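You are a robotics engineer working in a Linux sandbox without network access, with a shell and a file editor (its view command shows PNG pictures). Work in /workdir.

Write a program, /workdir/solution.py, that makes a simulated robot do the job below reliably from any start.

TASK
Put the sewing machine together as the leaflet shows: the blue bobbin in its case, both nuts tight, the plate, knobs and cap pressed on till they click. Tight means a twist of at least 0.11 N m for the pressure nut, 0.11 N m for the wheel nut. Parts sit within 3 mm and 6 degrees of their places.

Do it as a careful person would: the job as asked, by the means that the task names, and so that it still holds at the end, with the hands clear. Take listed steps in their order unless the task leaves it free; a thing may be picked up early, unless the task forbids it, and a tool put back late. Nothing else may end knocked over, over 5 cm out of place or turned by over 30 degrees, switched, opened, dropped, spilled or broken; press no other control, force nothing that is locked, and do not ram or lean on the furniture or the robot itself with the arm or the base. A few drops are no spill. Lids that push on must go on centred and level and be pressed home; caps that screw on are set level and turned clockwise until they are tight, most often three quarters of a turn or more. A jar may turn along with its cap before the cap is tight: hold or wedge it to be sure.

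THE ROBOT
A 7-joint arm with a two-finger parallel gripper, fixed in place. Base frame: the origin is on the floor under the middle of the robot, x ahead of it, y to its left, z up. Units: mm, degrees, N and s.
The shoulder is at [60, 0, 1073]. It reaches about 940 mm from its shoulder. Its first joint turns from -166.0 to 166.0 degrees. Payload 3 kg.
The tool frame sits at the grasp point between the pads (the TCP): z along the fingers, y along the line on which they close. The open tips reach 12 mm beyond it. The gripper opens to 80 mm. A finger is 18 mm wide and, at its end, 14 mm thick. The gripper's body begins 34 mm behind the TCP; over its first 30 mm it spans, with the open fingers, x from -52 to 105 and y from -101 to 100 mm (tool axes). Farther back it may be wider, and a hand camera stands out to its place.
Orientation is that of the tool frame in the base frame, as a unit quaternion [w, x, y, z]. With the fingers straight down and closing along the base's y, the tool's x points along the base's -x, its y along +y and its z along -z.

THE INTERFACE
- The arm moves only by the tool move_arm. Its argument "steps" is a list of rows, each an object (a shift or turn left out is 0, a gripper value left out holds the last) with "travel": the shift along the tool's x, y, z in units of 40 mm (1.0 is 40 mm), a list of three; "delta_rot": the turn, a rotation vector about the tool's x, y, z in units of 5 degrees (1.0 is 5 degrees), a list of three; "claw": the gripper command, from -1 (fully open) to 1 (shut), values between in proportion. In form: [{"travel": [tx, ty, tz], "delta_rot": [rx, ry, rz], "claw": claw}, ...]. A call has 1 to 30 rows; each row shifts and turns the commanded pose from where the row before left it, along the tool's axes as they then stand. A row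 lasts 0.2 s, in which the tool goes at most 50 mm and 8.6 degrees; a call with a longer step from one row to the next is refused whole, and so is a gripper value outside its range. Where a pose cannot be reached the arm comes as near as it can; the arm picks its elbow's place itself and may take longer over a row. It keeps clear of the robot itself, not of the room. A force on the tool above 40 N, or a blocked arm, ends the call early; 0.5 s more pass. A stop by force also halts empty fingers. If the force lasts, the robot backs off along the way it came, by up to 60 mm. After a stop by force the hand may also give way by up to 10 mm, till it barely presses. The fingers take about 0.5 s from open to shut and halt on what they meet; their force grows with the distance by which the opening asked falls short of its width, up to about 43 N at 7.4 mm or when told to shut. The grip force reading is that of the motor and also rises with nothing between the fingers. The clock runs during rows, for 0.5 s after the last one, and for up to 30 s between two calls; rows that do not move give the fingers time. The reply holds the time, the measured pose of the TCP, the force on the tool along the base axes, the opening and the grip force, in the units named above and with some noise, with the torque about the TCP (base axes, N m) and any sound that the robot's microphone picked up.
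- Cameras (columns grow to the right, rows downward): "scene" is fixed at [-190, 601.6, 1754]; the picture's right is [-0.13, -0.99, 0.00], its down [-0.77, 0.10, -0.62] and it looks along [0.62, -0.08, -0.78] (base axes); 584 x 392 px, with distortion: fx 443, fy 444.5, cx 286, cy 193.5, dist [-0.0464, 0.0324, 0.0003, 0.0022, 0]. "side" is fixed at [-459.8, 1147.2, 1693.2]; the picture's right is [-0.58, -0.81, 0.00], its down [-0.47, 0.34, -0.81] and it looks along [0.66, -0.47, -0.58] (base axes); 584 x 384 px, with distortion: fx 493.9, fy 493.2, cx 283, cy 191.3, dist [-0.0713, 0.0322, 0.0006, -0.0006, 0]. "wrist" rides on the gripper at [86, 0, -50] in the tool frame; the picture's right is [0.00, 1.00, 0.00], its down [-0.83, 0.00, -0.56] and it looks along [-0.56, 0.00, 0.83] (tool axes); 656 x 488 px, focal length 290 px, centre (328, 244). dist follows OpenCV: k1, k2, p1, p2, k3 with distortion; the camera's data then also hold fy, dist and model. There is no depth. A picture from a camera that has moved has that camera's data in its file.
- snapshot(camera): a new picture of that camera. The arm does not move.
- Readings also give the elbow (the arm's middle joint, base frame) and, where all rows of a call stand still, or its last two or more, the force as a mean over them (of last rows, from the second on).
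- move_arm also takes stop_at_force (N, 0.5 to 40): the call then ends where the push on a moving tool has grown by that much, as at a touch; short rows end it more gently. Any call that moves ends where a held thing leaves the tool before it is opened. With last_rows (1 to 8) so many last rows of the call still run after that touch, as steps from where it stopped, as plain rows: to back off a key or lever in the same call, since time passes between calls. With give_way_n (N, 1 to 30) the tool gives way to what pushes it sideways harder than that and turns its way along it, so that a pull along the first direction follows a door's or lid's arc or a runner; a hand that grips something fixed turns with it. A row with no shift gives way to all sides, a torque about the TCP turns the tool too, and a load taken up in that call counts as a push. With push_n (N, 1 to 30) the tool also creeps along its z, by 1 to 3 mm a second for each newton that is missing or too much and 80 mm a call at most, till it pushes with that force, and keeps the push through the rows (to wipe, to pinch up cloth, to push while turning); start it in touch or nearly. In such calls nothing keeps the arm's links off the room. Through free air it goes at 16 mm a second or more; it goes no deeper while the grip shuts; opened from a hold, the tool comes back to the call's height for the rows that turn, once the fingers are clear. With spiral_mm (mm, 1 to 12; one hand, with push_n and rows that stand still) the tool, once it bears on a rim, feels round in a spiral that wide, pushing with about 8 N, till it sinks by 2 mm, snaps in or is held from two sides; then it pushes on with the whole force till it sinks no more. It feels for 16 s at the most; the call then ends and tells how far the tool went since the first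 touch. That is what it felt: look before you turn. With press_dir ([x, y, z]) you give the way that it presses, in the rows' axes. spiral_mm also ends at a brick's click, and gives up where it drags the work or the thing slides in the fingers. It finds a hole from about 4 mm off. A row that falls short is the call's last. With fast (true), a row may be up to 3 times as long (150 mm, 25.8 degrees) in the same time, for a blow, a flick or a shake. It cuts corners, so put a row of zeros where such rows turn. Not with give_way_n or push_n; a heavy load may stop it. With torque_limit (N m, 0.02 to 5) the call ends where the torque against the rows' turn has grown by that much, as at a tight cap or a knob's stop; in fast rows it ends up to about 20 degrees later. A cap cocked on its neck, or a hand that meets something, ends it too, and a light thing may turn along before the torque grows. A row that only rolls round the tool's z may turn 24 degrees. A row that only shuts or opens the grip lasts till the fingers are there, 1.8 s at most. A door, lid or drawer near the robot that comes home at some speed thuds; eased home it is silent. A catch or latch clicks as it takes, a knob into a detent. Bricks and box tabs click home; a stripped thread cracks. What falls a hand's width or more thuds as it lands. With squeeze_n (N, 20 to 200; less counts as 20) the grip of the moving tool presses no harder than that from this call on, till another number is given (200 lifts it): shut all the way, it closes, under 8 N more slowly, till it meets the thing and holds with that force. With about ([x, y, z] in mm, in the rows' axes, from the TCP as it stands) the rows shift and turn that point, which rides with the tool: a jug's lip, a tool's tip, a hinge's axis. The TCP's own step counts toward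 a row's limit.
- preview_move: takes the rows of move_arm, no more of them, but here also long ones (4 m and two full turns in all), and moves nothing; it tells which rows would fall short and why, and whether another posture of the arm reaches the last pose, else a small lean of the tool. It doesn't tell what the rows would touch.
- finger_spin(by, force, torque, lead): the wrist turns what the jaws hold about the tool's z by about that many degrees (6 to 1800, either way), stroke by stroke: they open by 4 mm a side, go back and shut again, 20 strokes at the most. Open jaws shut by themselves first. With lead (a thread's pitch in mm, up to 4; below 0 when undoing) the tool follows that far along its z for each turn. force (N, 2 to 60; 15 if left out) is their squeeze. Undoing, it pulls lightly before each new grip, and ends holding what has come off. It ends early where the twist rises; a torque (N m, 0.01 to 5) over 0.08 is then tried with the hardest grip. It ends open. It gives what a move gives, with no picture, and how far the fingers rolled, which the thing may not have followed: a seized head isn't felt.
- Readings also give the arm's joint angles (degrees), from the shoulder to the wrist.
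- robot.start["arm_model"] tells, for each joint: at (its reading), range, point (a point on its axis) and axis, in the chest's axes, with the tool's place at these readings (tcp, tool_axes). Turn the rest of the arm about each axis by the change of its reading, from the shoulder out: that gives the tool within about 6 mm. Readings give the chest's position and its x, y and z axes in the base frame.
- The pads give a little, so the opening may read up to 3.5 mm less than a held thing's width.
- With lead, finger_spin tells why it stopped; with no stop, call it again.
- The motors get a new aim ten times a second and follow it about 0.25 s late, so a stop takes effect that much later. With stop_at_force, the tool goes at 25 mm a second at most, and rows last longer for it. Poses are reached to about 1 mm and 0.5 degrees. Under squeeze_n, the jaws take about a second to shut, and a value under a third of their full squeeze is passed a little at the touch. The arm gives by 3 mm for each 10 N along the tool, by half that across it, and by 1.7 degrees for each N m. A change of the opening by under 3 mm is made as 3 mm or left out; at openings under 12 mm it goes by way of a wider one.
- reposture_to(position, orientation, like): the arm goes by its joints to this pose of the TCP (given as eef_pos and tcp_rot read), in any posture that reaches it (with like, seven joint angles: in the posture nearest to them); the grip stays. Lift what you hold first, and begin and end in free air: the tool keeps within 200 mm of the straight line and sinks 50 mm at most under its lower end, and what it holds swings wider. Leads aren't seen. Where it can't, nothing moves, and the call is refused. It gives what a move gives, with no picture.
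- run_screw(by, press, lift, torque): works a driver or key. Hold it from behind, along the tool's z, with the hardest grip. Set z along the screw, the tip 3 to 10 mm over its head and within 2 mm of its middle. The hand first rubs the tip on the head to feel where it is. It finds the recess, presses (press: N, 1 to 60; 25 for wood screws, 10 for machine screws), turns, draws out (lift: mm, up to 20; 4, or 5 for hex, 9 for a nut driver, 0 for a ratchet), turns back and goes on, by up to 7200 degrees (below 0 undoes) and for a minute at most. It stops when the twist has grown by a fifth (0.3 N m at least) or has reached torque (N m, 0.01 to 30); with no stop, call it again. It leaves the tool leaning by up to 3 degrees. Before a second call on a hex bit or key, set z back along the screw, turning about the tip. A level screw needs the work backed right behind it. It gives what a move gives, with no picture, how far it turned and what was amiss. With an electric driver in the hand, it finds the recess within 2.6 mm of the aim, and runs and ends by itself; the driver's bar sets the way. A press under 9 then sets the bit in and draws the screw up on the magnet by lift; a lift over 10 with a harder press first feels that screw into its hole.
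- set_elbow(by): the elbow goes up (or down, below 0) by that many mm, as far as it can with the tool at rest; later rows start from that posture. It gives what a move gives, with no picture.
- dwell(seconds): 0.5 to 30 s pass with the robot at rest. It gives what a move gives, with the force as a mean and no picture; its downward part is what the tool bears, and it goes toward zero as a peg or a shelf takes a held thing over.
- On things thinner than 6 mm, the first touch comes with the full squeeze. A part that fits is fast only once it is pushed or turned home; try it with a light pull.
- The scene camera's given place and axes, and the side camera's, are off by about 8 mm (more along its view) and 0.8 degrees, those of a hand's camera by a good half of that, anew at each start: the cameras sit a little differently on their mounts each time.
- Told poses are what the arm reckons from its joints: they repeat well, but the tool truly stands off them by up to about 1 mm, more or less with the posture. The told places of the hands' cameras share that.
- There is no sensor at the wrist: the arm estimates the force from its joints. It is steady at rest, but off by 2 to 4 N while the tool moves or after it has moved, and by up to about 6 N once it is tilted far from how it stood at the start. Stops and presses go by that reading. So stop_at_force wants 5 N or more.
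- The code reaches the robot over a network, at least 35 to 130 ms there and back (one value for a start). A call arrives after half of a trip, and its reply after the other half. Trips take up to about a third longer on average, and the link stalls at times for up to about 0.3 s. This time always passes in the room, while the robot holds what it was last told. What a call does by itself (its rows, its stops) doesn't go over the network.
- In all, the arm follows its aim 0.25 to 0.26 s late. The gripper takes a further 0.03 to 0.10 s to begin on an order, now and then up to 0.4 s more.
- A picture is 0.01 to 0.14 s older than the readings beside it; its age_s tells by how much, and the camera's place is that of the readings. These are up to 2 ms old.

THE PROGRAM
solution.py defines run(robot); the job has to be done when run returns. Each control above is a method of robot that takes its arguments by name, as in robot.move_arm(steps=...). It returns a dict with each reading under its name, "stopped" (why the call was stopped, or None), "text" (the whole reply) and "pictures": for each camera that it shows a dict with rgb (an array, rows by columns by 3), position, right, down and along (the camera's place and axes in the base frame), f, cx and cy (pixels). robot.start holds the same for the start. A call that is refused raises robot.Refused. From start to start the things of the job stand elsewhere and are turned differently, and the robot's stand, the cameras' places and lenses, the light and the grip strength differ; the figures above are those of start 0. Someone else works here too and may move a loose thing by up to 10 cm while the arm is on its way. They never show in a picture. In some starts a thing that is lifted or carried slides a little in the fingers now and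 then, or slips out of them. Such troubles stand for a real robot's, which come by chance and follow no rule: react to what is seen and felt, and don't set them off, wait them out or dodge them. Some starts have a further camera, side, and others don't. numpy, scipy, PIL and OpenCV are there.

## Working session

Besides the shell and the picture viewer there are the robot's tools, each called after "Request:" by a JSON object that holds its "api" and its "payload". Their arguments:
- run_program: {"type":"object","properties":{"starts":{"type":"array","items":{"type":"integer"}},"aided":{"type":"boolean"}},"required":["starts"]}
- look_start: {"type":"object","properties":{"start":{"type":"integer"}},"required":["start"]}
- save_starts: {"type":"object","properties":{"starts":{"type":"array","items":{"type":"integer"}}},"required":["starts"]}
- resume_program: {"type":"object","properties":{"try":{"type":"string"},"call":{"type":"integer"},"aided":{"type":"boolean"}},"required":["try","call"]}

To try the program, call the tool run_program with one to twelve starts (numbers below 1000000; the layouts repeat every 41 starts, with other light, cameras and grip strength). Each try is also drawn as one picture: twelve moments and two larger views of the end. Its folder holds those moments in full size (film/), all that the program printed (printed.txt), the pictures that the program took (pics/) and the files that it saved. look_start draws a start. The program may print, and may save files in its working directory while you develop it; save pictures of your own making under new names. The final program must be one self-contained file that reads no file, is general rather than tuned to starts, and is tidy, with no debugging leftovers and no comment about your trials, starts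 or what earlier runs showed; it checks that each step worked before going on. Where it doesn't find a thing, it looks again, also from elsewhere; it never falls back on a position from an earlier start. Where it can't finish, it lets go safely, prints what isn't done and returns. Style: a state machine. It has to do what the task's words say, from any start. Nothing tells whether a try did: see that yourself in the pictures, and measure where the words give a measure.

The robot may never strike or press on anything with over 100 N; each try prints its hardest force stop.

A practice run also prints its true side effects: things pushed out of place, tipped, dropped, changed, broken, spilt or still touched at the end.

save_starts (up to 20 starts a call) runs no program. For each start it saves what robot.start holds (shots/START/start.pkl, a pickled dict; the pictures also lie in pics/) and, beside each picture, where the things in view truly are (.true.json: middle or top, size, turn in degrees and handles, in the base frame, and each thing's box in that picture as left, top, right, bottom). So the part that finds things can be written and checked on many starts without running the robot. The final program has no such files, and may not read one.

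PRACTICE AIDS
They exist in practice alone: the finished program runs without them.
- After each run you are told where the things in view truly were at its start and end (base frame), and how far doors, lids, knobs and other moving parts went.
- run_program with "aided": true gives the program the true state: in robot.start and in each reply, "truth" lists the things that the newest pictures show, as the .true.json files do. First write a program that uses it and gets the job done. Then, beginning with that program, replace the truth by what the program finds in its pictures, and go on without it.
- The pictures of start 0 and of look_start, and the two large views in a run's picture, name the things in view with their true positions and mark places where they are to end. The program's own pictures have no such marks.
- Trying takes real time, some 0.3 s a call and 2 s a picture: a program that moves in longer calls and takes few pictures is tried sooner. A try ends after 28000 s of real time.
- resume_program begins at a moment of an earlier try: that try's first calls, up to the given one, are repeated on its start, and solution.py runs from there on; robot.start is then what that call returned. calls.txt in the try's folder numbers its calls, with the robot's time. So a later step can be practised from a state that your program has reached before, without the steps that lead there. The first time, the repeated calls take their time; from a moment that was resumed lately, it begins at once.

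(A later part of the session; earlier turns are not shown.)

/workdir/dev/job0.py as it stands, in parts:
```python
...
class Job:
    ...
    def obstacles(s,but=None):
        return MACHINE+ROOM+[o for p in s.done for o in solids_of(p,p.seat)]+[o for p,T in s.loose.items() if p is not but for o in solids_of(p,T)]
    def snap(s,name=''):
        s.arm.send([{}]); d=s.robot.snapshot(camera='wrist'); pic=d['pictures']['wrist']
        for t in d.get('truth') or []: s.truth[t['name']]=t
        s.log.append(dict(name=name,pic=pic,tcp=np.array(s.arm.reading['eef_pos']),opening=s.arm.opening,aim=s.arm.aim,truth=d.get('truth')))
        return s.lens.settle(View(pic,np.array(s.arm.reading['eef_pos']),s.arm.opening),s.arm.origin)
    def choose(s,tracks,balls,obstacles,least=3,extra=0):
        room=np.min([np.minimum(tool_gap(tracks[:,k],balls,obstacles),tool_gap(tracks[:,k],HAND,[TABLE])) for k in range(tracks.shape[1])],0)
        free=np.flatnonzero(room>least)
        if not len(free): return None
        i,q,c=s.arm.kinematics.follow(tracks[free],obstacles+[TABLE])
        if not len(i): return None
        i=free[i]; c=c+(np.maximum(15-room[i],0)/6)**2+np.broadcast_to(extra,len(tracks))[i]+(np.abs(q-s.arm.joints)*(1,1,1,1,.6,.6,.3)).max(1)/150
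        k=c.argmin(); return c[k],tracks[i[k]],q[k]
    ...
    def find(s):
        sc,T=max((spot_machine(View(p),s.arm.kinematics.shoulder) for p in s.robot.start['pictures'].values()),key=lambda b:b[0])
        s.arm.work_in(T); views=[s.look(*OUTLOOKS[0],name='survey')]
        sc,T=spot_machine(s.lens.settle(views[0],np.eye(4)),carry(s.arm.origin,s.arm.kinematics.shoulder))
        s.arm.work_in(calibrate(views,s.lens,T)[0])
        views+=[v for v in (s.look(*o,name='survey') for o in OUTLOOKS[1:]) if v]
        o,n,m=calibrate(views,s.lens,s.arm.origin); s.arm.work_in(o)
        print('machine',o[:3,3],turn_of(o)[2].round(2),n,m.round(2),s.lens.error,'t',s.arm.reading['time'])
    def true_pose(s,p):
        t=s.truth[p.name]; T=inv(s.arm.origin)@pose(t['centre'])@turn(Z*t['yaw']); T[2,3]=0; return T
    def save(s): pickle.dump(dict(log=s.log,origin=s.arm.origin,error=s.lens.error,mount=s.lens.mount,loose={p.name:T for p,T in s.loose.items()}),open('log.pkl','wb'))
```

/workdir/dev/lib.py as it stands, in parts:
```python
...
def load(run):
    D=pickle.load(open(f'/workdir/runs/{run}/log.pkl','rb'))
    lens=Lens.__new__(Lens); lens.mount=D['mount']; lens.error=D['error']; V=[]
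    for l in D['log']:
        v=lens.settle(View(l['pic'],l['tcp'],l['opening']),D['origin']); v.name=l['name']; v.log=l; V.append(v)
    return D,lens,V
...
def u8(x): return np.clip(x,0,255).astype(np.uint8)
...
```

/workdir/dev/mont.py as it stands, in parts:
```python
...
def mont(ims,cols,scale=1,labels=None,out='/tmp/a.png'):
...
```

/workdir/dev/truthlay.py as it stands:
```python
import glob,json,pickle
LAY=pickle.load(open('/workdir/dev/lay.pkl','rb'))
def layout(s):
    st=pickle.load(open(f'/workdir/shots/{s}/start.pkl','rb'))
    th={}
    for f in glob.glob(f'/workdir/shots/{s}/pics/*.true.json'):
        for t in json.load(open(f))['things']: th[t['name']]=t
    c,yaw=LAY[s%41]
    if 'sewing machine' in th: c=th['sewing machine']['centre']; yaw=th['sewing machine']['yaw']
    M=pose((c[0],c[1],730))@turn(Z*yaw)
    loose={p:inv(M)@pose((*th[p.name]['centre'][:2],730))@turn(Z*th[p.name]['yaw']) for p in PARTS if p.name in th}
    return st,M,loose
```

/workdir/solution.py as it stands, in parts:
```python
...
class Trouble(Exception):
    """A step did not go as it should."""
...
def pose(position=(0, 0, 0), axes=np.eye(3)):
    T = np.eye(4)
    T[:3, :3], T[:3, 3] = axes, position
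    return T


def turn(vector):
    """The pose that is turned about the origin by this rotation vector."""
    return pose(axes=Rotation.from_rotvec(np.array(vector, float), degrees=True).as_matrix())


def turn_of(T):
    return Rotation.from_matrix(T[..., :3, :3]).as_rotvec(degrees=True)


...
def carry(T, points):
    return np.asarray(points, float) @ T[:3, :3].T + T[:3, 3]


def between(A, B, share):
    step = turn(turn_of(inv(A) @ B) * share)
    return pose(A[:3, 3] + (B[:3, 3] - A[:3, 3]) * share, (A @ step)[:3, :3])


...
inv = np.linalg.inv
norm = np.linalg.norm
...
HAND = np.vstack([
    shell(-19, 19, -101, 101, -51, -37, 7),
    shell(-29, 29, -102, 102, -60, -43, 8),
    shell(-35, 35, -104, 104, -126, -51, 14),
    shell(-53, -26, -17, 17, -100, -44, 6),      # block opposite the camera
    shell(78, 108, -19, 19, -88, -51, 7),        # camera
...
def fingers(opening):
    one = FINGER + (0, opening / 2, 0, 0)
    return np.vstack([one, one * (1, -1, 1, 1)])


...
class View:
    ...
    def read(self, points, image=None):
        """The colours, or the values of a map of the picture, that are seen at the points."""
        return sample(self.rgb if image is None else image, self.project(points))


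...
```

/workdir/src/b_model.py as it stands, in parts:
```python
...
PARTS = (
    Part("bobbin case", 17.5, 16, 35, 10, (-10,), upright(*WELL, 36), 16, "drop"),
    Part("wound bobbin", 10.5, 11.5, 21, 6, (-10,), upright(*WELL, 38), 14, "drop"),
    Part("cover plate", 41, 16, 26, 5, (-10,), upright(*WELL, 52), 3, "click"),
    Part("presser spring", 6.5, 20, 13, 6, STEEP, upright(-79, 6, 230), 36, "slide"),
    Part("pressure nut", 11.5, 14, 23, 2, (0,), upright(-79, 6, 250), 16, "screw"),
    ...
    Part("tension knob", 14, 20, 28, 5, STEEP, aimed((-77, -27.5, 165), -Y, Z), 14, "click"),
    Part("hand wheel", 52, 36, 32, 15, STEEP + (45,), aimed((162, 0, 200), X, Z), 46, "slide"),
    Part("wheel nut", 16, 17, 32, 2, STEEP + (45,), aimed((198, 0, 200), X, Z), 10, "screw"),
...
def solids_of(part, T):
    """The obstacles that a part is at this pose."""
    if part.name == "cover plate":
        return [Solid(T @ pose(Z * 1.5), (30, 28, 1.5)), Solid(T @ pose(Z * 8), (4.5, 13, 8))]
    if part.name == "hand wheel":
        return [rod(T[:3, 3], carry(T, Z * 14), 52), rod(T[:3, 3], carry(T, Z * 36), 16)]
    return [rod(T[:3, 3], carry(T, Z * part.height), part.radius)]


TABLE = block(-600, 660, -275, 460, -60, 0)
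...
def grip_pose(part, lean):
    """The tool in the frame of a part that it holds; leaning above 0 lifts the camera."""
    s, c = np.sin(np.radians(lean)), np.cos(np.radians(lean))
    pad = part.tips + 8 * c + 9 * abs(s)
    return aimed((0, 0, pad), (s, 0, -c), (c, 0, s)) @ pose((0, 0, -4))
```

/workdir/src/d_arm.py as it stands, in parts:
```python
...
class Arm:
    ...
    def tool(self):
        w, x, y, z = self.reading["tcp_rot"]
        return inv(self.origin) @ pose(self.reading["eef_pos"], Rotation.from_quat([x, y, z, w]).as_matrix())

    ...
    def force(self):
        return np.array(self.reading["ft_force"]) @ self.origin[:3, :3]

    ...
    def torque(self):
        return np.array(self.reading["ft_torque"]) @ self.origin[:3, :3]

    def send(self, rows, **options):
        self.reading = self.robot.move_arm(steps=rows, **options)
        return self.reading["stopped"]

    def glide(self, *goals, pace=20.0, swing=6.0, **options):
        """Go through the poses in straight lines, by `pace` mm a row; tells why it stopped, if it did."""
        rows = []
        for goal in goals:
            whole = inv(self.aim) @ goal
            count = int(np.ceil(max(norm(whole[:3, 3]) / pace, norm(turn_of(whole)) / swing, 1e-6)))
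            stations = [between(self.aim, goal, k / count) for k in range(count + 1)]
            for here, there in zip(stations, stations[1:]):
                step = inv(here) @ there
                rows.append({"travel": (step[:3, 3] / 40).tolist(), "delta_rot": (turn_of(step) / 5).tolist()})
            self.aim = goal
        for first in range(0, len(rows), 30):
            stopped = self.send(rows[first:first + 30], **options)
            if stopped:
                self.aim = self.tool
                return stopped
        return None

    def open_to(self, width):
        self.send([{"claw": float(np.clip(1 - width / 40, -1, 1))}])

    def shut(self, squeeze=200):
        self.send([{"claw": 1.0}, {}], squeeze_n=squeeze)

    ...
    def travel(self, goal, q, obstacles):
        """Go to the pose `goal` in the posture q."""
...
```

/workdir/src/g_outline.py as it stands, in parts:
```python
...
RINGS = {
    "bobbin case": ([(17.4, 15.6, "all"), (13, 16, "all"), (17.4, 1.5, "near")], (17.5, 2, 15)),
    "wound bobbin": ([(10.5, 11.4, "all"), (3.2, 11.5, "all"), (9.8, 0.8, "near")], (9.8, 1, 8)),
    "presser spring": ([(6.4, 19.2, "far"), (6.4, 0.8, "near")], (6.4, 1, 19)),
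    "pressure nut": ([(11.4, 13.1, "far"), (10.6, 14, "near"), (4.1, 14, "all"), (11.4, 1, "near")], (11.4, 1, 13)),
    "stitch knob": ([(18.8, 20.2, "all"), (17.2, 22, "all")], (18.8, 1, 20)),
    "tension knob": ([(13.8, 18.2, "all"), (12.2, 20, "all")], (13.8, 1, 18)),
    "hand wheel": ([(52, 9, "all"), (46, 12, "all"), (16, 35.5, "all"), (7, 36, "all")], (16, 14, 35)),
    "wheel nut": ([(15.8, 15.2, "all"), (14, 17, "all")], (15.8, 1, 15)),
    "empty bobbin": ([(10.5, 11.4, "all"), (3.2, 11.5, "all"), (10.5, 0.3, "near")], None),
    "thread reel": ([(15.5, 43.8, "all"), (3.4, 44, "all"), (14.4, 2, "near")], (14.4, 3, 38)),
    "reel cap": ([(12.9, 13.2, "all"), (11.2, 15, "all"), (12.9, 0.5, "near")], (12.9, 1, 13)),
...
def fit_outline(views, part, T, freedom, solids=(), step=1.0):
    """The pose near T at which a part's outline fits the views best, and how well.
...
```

View /tmp/a.png

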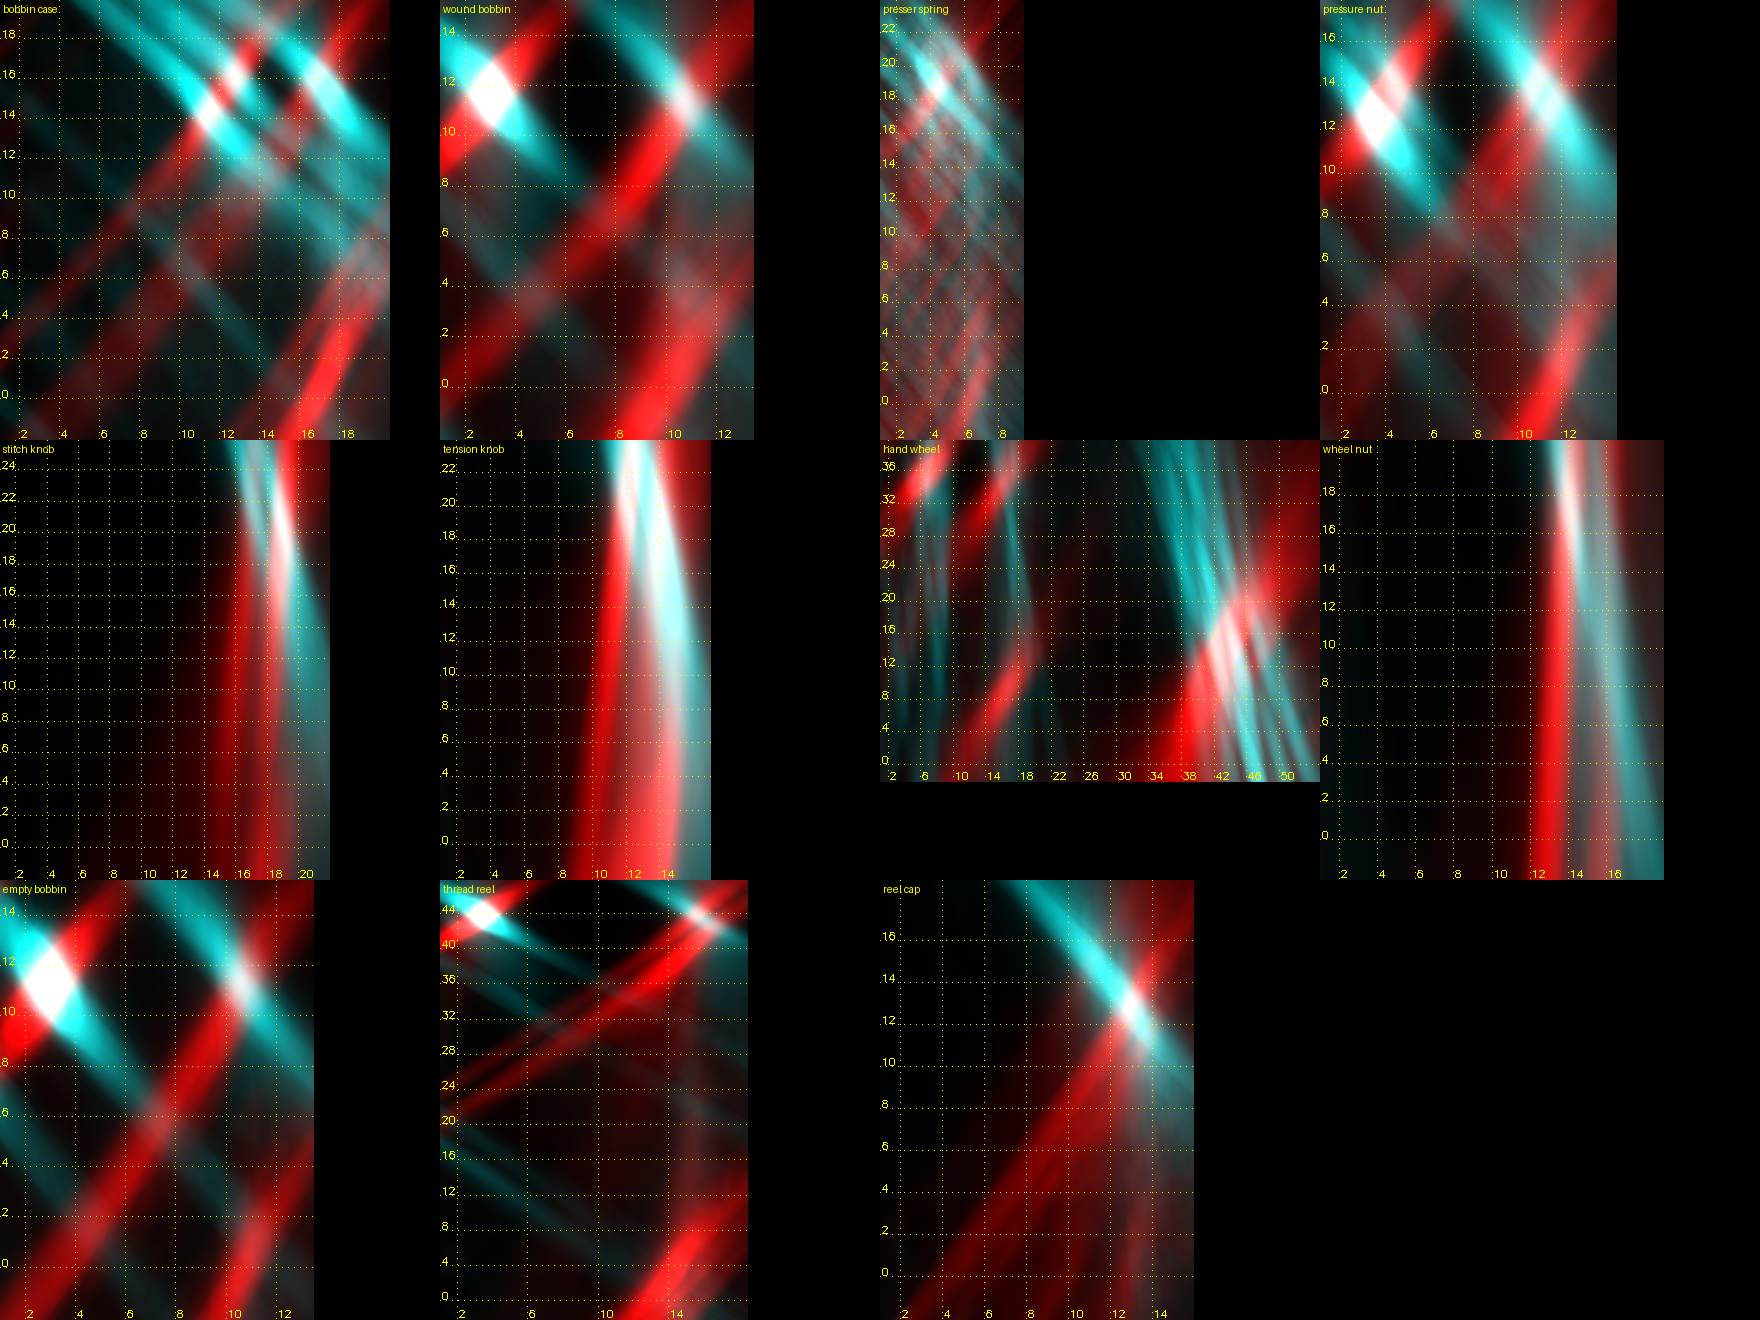

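```bash
cd /workdir && python - <<'EOF'
s=open('src/g_outline.py').read()
s=s.replace('[(17.4, 15.6, "all"), (13, 16, "all"), (17.4, 1.5, "near")]','[(17.2, 15.7, "all"), (12.8, 16, "all"), (17.4, 1.5, "near")]')
s=s.replace('(3.2, 11.5, "all")','(3, 11.5, "all")').replace('(4.1, 14, "all")','(3.3, 13.3, "all")').replace('(3.4, 44, "all")','(3.3, 44, "all")')
s=s.replace('[(52, 9, "all"), (46, 12, "all"), (16, 35.5, "all"), (7, 36, "all")], (16, 14, 35)','[(43, 14, "all"), (16.2, 35.5, "all"), (6.3, 35.5, "all")], (16.2, 16, 35)')
open('src/g_outline.py','w').write(s)
s=open('src/b_model.py').read()
s=s.replace('52, 36, 32, 15,','52, 36, 32, 17,').replace('Z * 14), 52)','Z * 16), 52)')
open('src/b_model.py','w').write(s)
s=open('src/d_arm.py').read()
old=s[s.index('        rows = []\n'):s.index('    def open_to')]
new='''        stations = [self.aim]
        for goal in goals:
            start = stations[-1]
            whole = inv(start) @ goal
            count = int(np.ceil(max(norm(whole[:3, 3]) / pace, norm(turn_of(whole)) / swing, 1e-6)))
            stations += [between(start, goal, k / count) for k in range(1, count + 1)]
        for first in range(0, len(stations) - 1, 30):
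            leg = np.array(stations[first:first + 31])
            steps = inv(leg[:-1]) @ leg[1:]
            rows = [{"travel": (step[:3, 3] / 40).tolist(), "delta_rot": (turn_of(step) / 5).tolist()} for step in steps]
            stopped = self.send(rows, **options)
            self.aim = self.nearest_on(leg) if stopped else leg[-1]
            if stopped:
                return stopped
        return None

    def nearest_on(self, stations):
        """A stopped call leaves the commanded pose on its line, as far along as the tool got."""
        line = np.array([between(a, b, share) for a, b in zip(stations, stations[1:]) for share in np.linspace(0, 1, 21)])
        off = inv(line) @ self.tool
        distance = np.hypot(norm(off[:, :3, 3], axis=1), norm(turn_of(off), axis=1))
        return line[distance.argmin()] if distance.min() < 3 else self.tool

'''
s=s.replace(old,new)
open('src/d_arm.py','w').write(s)
EOF
cat >> dev/job0.py <<'EOF'
    def note(s,tag,p=None,hold=None):
        r=s.arm.reading; extra=[l for l in r['text'].split('\n') if l.split(':')[0] not in ('time','eef_pos','tcp_rot','ft_force','mean force','ft_torque','grip_width','gripper_force','joint angles','elbow','chest position','chest axes',"joints allow a turn about the tool's z of")]
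        o=f"  {tag} t{r['time']} w{r['grip_width']} g{r['gripper_force']}"
        if p is not None:
            D=inv(p.seat)@s.arm.tool@hold; o+=f" at{D[:3,3]} ax{D[:2,2]*57.3} F{s.arm.force@p.seat[:3,:3]} T{s.arm.torque@p.seat[:3,:3]}"
        print(o,[e[:150] for e in extra],[k for k in r if k not in ('time','eef_pos','tcp_rot','ft_force','mean force','ft_torque','grip_width','gripper_force','joint angles','elbow','chest position','chest axes',"joints allow a turn about the tool's z of",'text','stopped','pictures','truth','taken')])
    def place_way(s,p,hold):
        yaws=np.arange(0,360,15) if p.leans!=(-10,) else None
        G=inv(hold)
        if yaws is None: yaws=[180-np.degrees(np.arctan2(G[1,0],G[0,0]))]
        tr=np.array([[p.seat@pose(Z*h)@turn(Z*y)@G for h in (p.entry+40,p.entry,0 if p.fixing!='drop' else 9)] for y in yaws])
        return s.choose(tr,HAND,s.obstacles(p))
    def pick(s,p,leans=None):
        A=s.arm; T=s.loose[p]; ways=[]
        for k,lean in enumerate(leans or p.leans):
            G=grip_pose(p,lean); tr=np.array([[T@pose(Z*h)@turn(Z*y)@G for h in (55,25,0)] for y in (np.arange(0,360,15) if p.radius!=41 else (0,180))])
            w=s.choose(tr,np.vstack([HAND,fingers(p.width+14)]),s.obstacles(p)); w2=s.place_way(p,inv(G))
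            if w and w2: ways.append((w[0]+w2[0]+k,lean,w))
        _,lean,w=min(ways,key=lambda w:w[0]); print(p.name,'lean',lean,w[2])
        A.open_to(p.width+14); A.travel(w[1][0],w[2],s.obstacles()+[TABLE])
        T2,sc=fit_outline([s.snap('hover '+p.name)],p,T,(10,10,0,0,0,10*(p.radius==41))); print('  fit',(T2-T)[:2,3],round(sc,2))
        g=T2@inv(T)@w[1][2]
        st=A.glide(pose(Z*20)@g,pace=15); st=A.glide(g,pace=5,stop_at_force=10); s.note('down')
        v=s.snap('open '+p.name); T3,sc=fit_outline([v],p,T2,(2,2,0,0,0,2*(p.radius==41))); print('  fit2',(inv(T2)@T3)[:3,3],round(sc,2))
        A.shut(); s.note('shut'); v=s.snap('shut '+p.name); T3,sc=fit_outline([v],p,T2,(2,2,0,0,0,2*(p.radius==41))); hold=inv(v.tool)@T3
        print('  fit3',(inv(T2)@T3)[:3,3],round(sc,2),'hold',hold[:3,3],'nominal',inv(grip_pose(p,lean))[:3,3]); s.log[-1]['T']=T3
        A.glide(pose(Z*55)@g,pace=15); s.note('lift'); del s.loose[p]
        A.load=np.array([[*carry(hold,Z*p.height/2),np.hypot(p.radius,p.height/2)]])
        s.check(p,hold,'lifted'); return hold
    def check(s,p,hold,tag):
        v=s.snap(tag+' '+p.name); s.log[-1]['hold']=hold
        F=pose(carry(v.tool,(0,0,0)),v.tool[:3,:3]); T,sc=fit_outline([v],p,v.tool@hold,(2,2,2,0,0,0))
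        print('  ',tag,(inv(v.tool)@T-hold)[:3,3],round(sc,2),'w',s.arm.opening)
    def bring(s,p,hold):
        A=s.arm; w=s.place_way(p,hold); A.travel(w[1][0],w[2],s.obstacles()+[TABLE]); print('  posture',w[2],A.joints); s.check(p,hold,'brought')
        base=pose(-p.seat[:3,2]*(p.entry+40))@w[1][0]
        return lambda h,a=0: p.seat@pose(Z*h)@turn(Z*a)@inv(p.seat)@base
    def leave(s,p,at,extra=8):
        A=s.arm; A.open_to(p.width+extra); s.note('open'); A.load=np.zeros((0,4)); s.snap('released '+p.name)
        A.glide(pose(p.seat[:3,2]*40)@A.aim,pace=10); s.done.append(p); s.snap('left '+p.name)
        t=s.truth.get(p.name); print('  truth',carry(inv(p.seat)@inv(A.origin),t['centre'])-Z*p.height/2,t['tilt'],t['yaw'])
EOF
cat > dev/p3.py <<'EOF'
def run(robot):
    J=Job(robot); J.find(); A=J.arm
    J.loose={p:J.true_pose(p) for p in PARTS if p.name in J.truth}
    try:
      for p in PARTS:
        J.loose[p]=J.true_pose(p)
        hold=J.pick(p,(0,) if p.name in('wheel nut','hand wheel') else None); at=J.bring(p,hold); N=lambda t:J.note(t,p,hold)
        A.glide(at(p.entry+7),pace=12); N('entry')
        if p.fixing=='drop':
            A.glide(at(9.5 if p.radius>15 else 11.5),pace=2,stop_at_force=8); N('in')
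        else:
            A.glide(at(-3),pace=2,stop_at_force=8); N('in')
        if p.fixing=='click':
            A.glide(at(-12),pace=1,stop_at_force=33); N('press')
        if p.fixing=='screw':
            for k in range(3):
                A.reading=robot.finger_spin(by=720,force=15,torque=0.15,lead=1.5); N('spin'); J.snap('spun '+p.name); t=J.truth[p.name]; print('  truth',carry(inv(p.seat)@inv(A.origin),t['centre'])-Z*p.height/2,t['tilt'],t['yaw'])
                if 'twist' in A.reading['text']: break
            A.aim=A.tool
        J.leave(p,at)
    finally: J.save()
EOF
cat src/[a-y]_*.py dev/job0.py dev/p3.py > solution.py
```

```text
(no output)
```

Request:
{"api": "run_program", "payload": {"starts": [24], "aided": true}}

```text
start 24: the program crashed; ended at 153 s after 125 calls; force stops 2, the hardest at 53 N; side effects: sewing head is still touched; picture: runs/011_start24/film.png
truly, at the start (base frame, mm): bobbin case middle [119.0, 477.0, 738.0], turned -115.0 degrees; wound bobbin middle [275.0, 317.0, 736.0], turned 88.0 degrees; presser spring middle [296.0, 188.0, 740.0], turned 79.0 degrees; hand wheel middle [553.0, 122.0, 748.0], turned -140.0 degrees; thread reel middle [409.0, 96.0, 752.0], turned 155.0 degrees; empty bobbin middle [201.0, 654.0, 736.0], turned -79.0 degrees; cover plate middle [121.0, 624.0, 738.0], turned -159.0 degrees; pressure nut middle [320.0, 235.0, 737.0], turned 108.0 degrees; tension knob middle [257.0, 251.0, 740.0], turned -166.0 degrees; stitch knob middle [678.0, 308.0, 741.0], turned 118.0 degrees; wheel nut middle [569.0, -7.0, 738.0], turned 54.0 degrees; reel cap middle [675.0, 189.0, 737.0], turned -156.0 degrees; sewing machine middle [403.0, 410.0, 872.0], turned -45.0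 degrees
truly, at the end (base frame, mm): bobbin case middle [284.0, 507.0, 773.0], turned 60.0 degrees; wound bobbin middle [275.0, 317.0, 736.0], turned 88.0 degrees; presser spring middle [296.0, 188.0, 740.0], turned 79.0 degrees; hand wheel middle [553.0, 122.0, 748.0], turned -140.0 degrees; thread reel middle [409.0, 96.0, 752.0], turned 155.0 degrees; empty bobbin middle [201.0, 654.0, 736.0], turned -79.0 degrees; cover plate middle [118.0, 621.0, 738.0], turned -165.0 degrees; pressure nut middle [320.0, 235.0, 737.0], turned 108.0 degrees; tension knob middle [257.0, 251.0, 740.0], turned -166.0 degrees; stitch knob middle [678.0, 308.0, 741.0], turned 118.0 degrees; wheel nut middle [569.0, -7.0, 738.0], turned 54.0 degrees; reel cap middle [675.0, 189.0, 737.0], turned -156.0 degrees; sewing machine middle [402.0, 408.0, 872.0], turned -44.0 degrees; leaflet middle [367.0, 819.0, 863.0], turned -35.0 degrees
ntry t106.2 w0.0 g32.0 at[ 0.   -0.64 20.5 ] ax[0.04 0.03] F[-0.64  0.5  -1.6 ] T[-0.01  0.01  0.02] [] []
  in t107.8 w0.0 g32.3 at[ 0.22  0.   11.5 ] ax[0.04 0.03] F[-1.27 -0.57 -0.9 ] T[ 0.09 -0.26  0.08] [] []
  open t108.8 w29.0 g0.1 [] []
  truth [ 128.3  -144.23  -38.18] 0 88.0
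cover plate lean -10 [100.86  36.34 -15.34 112.65  -0.49  28.17  68.12]
  fit [-0.65 -0.08] 0.51
  down t118.1 w40.0 g0.1 [] []
  fit2 [0.16 1.   0.  ] 0.56
  shut t120.2 w25.3 g41.9 [] []
  fit3 [0.   0.06 0.  ] 0.64 hold [ 2.59  0.22 17.99] nominal [ 2.51 -0.   18.22]
  lift t122.5 w0.0 g32.3 ['stopped in row 4: the held thing left the tool; the commanded pose is now the measured one'] ['stopped in row 4']
   lifted [-2.88 -2.6  -2.58] 0.07 w 0.0
  posture [114.21  34.15 -46.12 121.57  23.4   40.86  98.65] [112.9  33.3 -44.7 121.9  21.7  40.2  99.7]
   brought [ 0.91 -2.39 -2.12] 0.46 w 0.0
  entry t130.7 w0.0 g32.1 at[-0.11 -0.53  9.8 ] ax[-0.01 -0.2 ] F[ 0.42 -0.   -0.7 ] T[ 0.11 -0.04  0.05] [] []
  in t132.6 w0.0 g32.6 at[ 0.1   0.11 -3.3 ] ax[-0.01 -0.2 ] F[ 0.28 -0.   -2.  ] T[ 0.02 -0.12  0.12] [] []
  press t135.2 w0.0 g33.0 at[-0.37  0.55 -6.  ] ax[ 0.14 -0.26] F[ 3.53 -3.54 14.  ] T[-0.05 -0.06  0.17] [] []
  open t141.3 w8.3 g0.1 [] []
  truth [-197.65  -40.21  -52.43] 0 -165.0
presser spring lean 30 [ 41.57   9.55  -6.09 153.06  12.43  47.14   5.43]
Traceback (most recent call last):
  File "solution.py", line 861, in run
    hold=J.pick(p,(0,) if p.name in('wheel nut','hand wheel') else None); at=J.bring(p,hold); N=lambda t:J.note(t,p,hold)
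  File "solution.py", line 833, in pick
    A.open_to(p.width+14); A.travel(w[1][0],w[2],s.obstacles()+[TABLE])
                           ~~~~~~~~^^^^^^^^^^^^^^^^^^^^^^^^^^^^^^^^^^^^
  File "solution.py", line 460, in travel
    self.reposture(goal if np.allclose(station, q) else self.kinematics.forward(station)[0], station)
    ~~~~~~~~~~~~~~^^^^^^^^^^^^^^^^^^^^^^^^^^^^^^^^^^^^^^^^^^^^^^^^^^^^^^^^^^^^^^^^^^^^^^^^^^^^^^^^^^^
  File "solution.py", line 474, in reposture
    raise Trouble(f"the arm was stopped on its way: {stopped}")
<run_path>.Trouble: the arm was stopped on its way: the force on the tool passed its limit at 40 N (the readings are from after the stop); the commanded pose is now the measured one
```

```bash
cd /workdir; head -48 runs/011_start24/printed.txt | cut -c1-260; python - <<'EOF'
exec(open('/workdir/dev/lib.py').read())
D,lens,V=load('011_start24')
V=V[7:]; mont([u8(v.rgb[160:,128:528]) for v in V[:20]],5,.95,[v.name for v in V[:20]])
EOF
```

```text
machine [403.63 409.33 730.43] -44.99 7 0.12 [ 2.06 -1.85  5.9  -0.07 -0.17 -0.24 -0.07 -0.03  0.08] t 49.9
bobbin case lean -10 [ 69.66  18.8   12.95 143.2   18.45  13.85 -75.99]
  fit [-0.08  0.04] 0.72
  down t59.7 w49.0 g0.0 [] []
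  fit2 [-0.24 -0.4   0.  ] 0.67
  shut t61.7 w32.8 g42.2 [] []
  fit3 [ 0.1  -0.66  0.  ] 0.62 hold [ 2.4   0.18 23.3 ] nominal [ 3.38 -0.   23.15]
  lift t64.0 w32.8 g41.7 [] []
   lifted [ 0.67  0.15 -0.46] 0.7 w 32.8
  posture [115.01  34.21 -46.86 121.59  23.88  41.04  98.39] [114.5  34.  -46.4 121.7  23.7  40.7  98.4]
   brought [ 1.59 -0.04 -0.69] 0.42 w 32.8
  entry t74.4 w32.8 g42.2 at[-0.29 -0.68 22.8 ] ax[0.13 0.03] F[ 0.42  0.85 -1.4 ] T[ 0.03 -0.01 -0.01] [] []
  in t76.4 w32.8 g41.8 at[0.42 0.17 9.6 ] ax[0.13 0.03] F[ 0.64  0.78 -0.1 ] T[-0.09 -0.02  0.07] [] []
  open t77.2 w42.8 g0.1 [] []
  truth [-0.36  0.05 -1.43] 0 60.0
wound bobbin lean -10 [ 77.75  12.42 -10.05 156.52  67.05   3.25 -71.64]
  fit [-0.39 -0.03] 0.71
  down t91.4 w34.9 g0.1 [] []
  fit2 [ 0.6  -0.03  0.  ] 0.72
  shut t93.4 w19.3 g42.0 [] []
  fit3 [0.54 0.   0.  ] 0.7 hold [ 1.85  0.25 19.34] nominal [ 2.68 -0.   19.21]
  lift t95.4 w0.0 g32.7 ['stopped in row 4: the held thing left the tool; the commanded pose is now the measured one'] ['stopped in row 4']
   lifted [1.05 0.55 1.4 ] 0.41 w 0.0
  posture [115.26  34.99 -46.98 121.54  24.75  40.73  97.93] [114.1  34.1 -45.8 121.8  23.2  40.3  99. ]
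   brought [ 1.25 -2.34  1.63] 0.25 w 0.0
  entry t106.2 w0.0 g32.0 at[ 0.   -0.64 20.5 ] ax[0.04 0.03] F[-0.64  0.5  -1.6 ] T[-0.01  0.01  0.02] [] []
  in t107.8 w0.0 g32.3 at[ 0.22  0.   11.5 ] ax[0.04 0.03] F[-1.27 -0.57 -0.9 ] T[ 0.09 -0.26  0.08] [] []
  open t108.8 w29.0 g0.1 [] []
  truth [ 128.3  -144.23  -38.18] 0 88.0
cover plate lean -10 [100.86  36.34 -15.34 112.65  -0.49  28.17  68.12]
  fit [-0.65 -0.08] 0.51
  down t118.1 w40.0 g0.1 [] []
  fit2 [0.16 1.   0.  ] 0.56
  shut t120.2 w25.3 g41.9 [] []
  fit3 [0.   0.06 0.  ] 0.64 hold [ 2.59  0.22 17.99] nominal [ 2.51 -0.   18.22]
  lift t122.5 w0.0 g32.3 ['stopped in row 4: the held thing left the tool; the commanded pose is now the measured one'] ['stopped in row 4']
   lifted [-2.88 -2.6  -2.58] 0.07 w 0.0
  posture [114.21  34.15 -46.12 121.57  23.4   40.86  98.65] [112.9  33.3 -44.7 121.9  21.7  40.2  99.7]
   brought [ 0.91 -2.39 -2.12] 0.46 w 0.0
  entry t130.7 w0.0 g32.1 at[-0.11 -0.53  9.8 ] ax[-0.01 -0.2 ] F[ 0.42 -0.   -0.7 ] T[ 0.11 -0.04  0.05] [] []
  in t132.6 w0.0 g32.6 at[ 0.1   0.11 -3.3 ] ax[-0.01 -0.2 ] F[ 0.28 -0.   -2.  ] T[ 0.02 -0.12  0.12] [] []
  press t135.2 w0.0 g33.0 at[-0.37  0.55 -6.  ] ax[ 0.14 -0.26] F[ 3.53 -3.54 14.  ] T[-0.05 -0.06  0.17] [] []
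  open t141.3 w8.3 g0.1 [] []
  truth [-197.65  -40.21  -52.43] 0 -165.0
presser spring lean 30 [ 41.57   9.55  -6.09 153.06  12.43  47.14   5.43]
Traceback (most recent call last):
```

View /tmp/a.png

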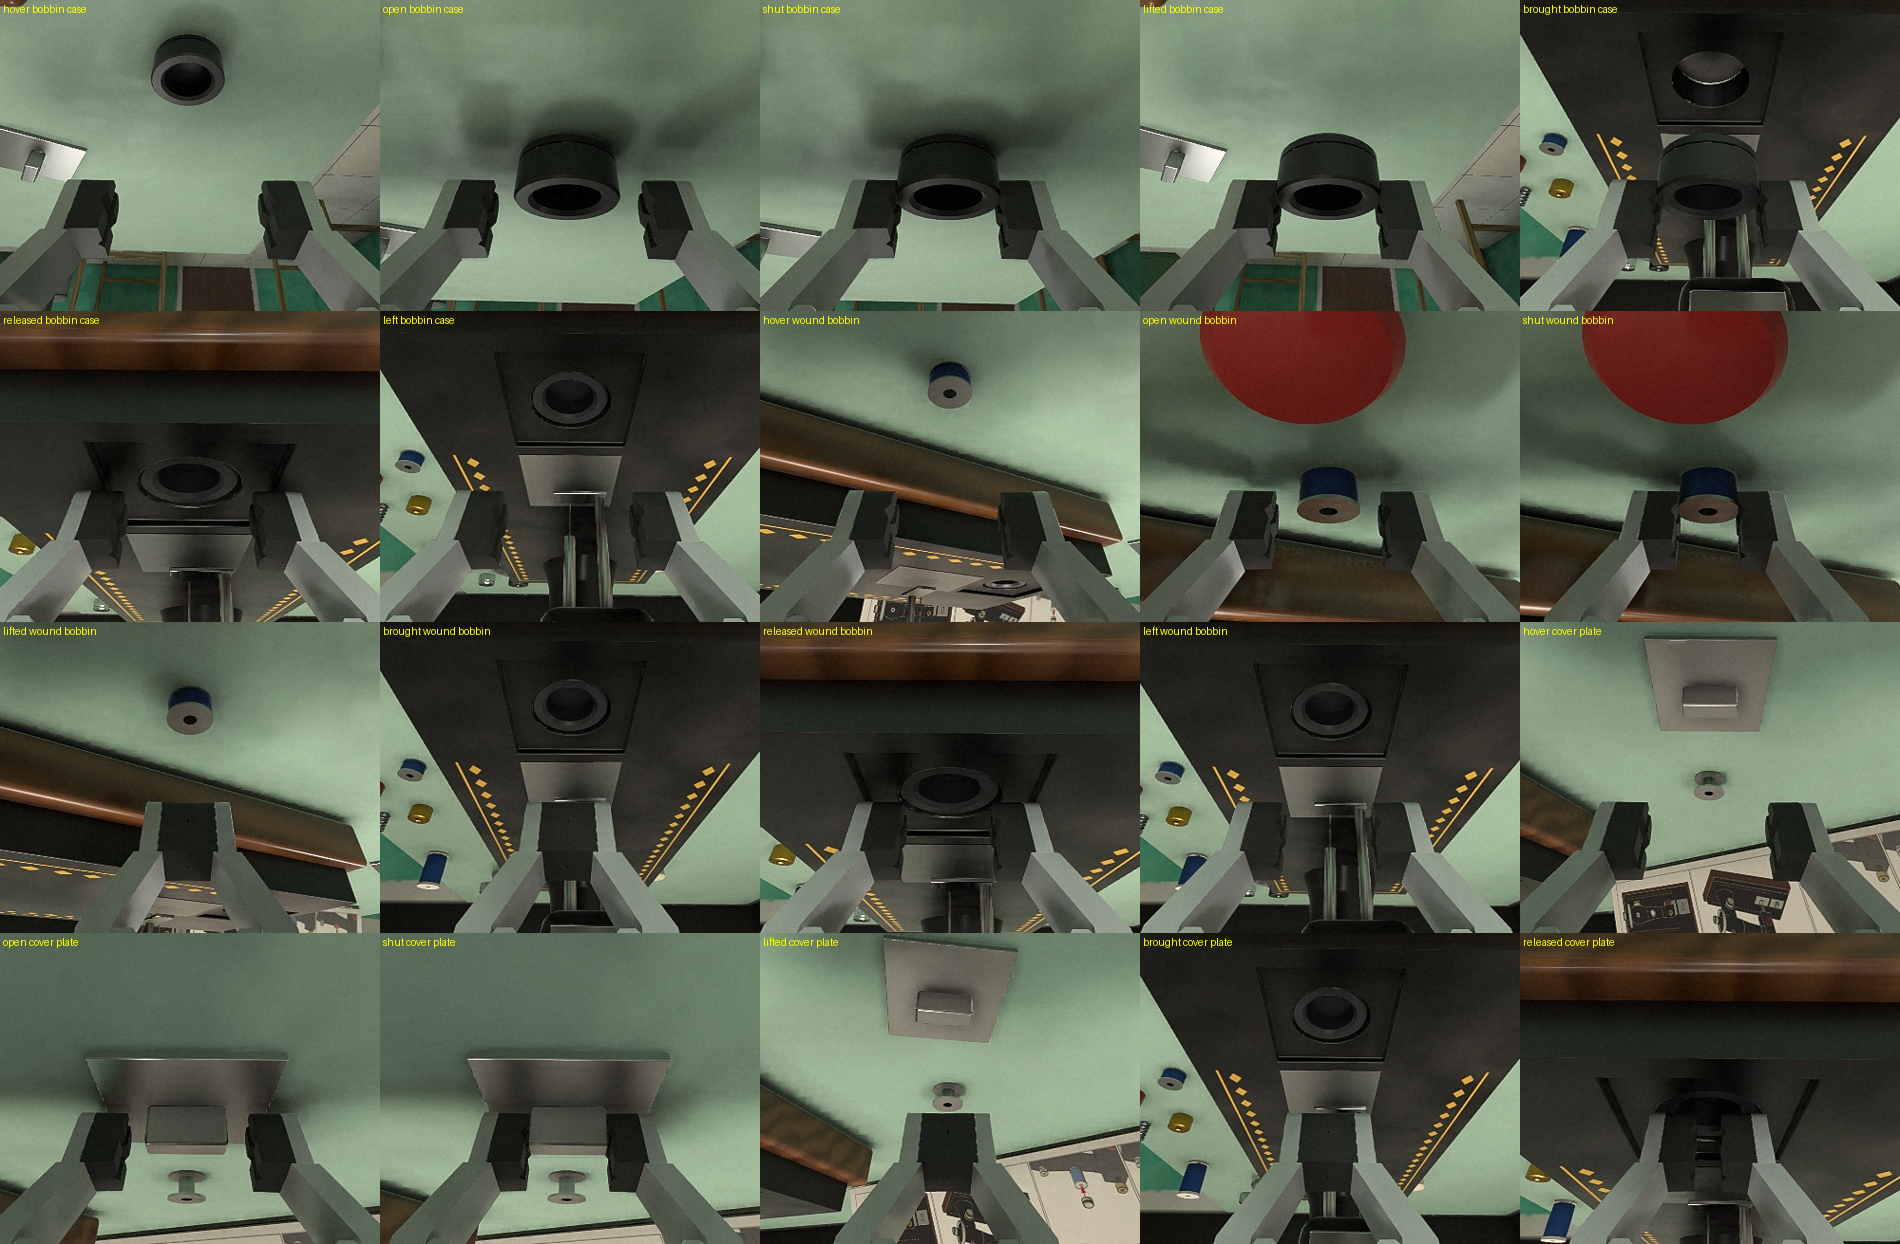

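View /workdir/runs/011_start24/film.png

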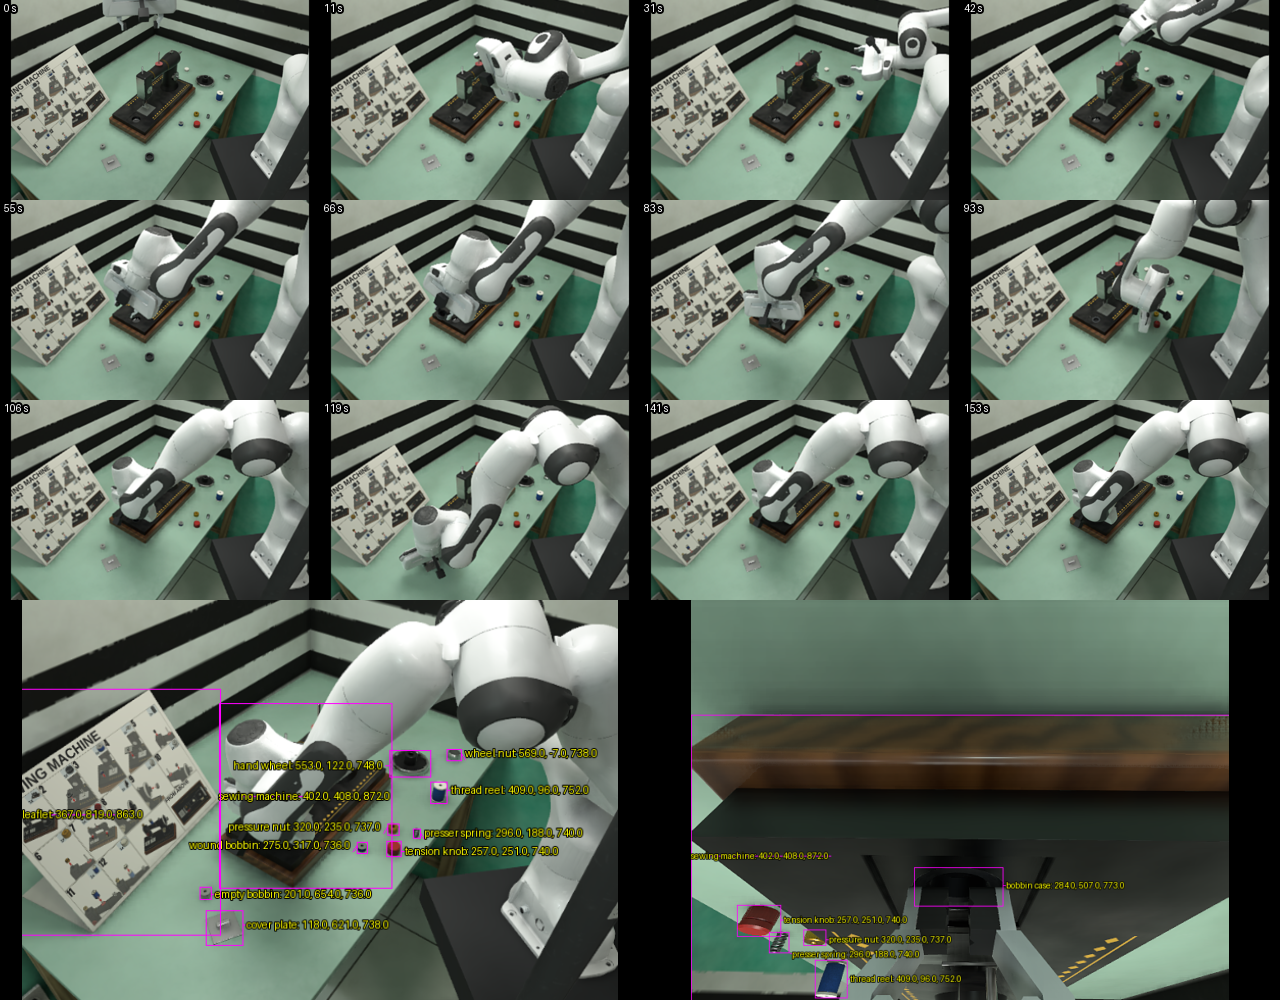

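```bash
cd /workdir && tail -22 runs/011_start24/calls.txt; ls runs/011_start24 runs/011_start24/film
```

```text
101 120.2 s move_arm
102 120.9 s move_arm
103 121.0 s snapshot
104 122.5 s move_arm
105 123.3 s move_arm
106 123.4 s snapshot
107 125.4 s reposture_to
108 127.5 s reposture_to
109 128.6 s reposture_to
110 129.4 s move_arm
111 129.5 s snapshot
112 130.7 s move_arm
113 132.6 s move_arm
114 135.2 s move_arm
115 141.3 s move_arm
116 142.0 s move_arm
117 142.1 s snapshot
118 143.4 s move_arm
119 144.7 s move_arm
120 144.8 s snapshot
121 151.4 s move_arm
122 152.9 s reposture_to
runs/011_start24:
calls.txt
film
film.png
log.pkl
pics
printed.txt
solution.py

runs/011_start24/film:
00_0s.png
01_11s.png
02_31s.png
03_42s.png
04_55s.png
05_66s.png
06_83s.png
07_93s.png
08_106s.png
09_119s.png
10_141s.png
11_153s.png
```

```bash
cd /workdir && cat >> dev/job0.py <<'EOF'
    def fetch(s,p,leans=None):
        for attempt in range(5):
            s.loose[p]=s.true_pose(p); s.arm.load=np.zeros((0,4))
            hold=s.pick(p,leans)
            if s.arm.opening>p.width-5:
                at=s.bring(p,hold)
                if s.arm.opening>p.width-5: return hold,at
            s.snap('lost'); print('  LOST',s.truth[p.name])
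        raise Trouble('lost')
    def tell(s,p):
        s.snap('tell '+p.name); t=s.truth[p.name]; print('  truth',carry(inv(p.seat)@inv(s.arm.origin),t['centre'])-Z*p.height/2,t['tilt'],t['yaw'])
EOF
python - <<'EOF'
s=open('/workdir/dev/job0.py').read()
s=s.replace("A.glide(pose(Z*55)@g,pace=15); s.note('lift')","A.glide(pose(Z*15)@g,pace=5); s.note('lift1'); A.glide(pose(Z*55)@g,pace=10); s.note('lift')")
s=s.replace("A.glide(pose(p.seat[:3,2]*40)@A.aim,pace=10); s.done","st=A.glide(pose(p.seat[:3,2]*40)@A.aim,pace=10); assert not st,st; s.done")
s=s.replace("g=T2@inv(T)@w[1][2]","g=T2@inv(T)@w[1][2]; assert sc>.3")
open('/workdir/dev/job0.py','w').write(s)
s=open('/workdir/dev/p3.py').read()
s=s.replace("hold=J.pick(p,(0,) if p.name in('wheel nut','hand wheel') else None); at=J.bring(p,hold);","hold,at=J.fetch(p,(0,) if p.name in('wheel nut','hand wheel') else None);")
open('/workdir/dev/p3.py','w').write(s)
EOF
cat src/[a-y]_*.py dev/job0.py dev/p3.py > solution.py
```

```text
(no output)
```

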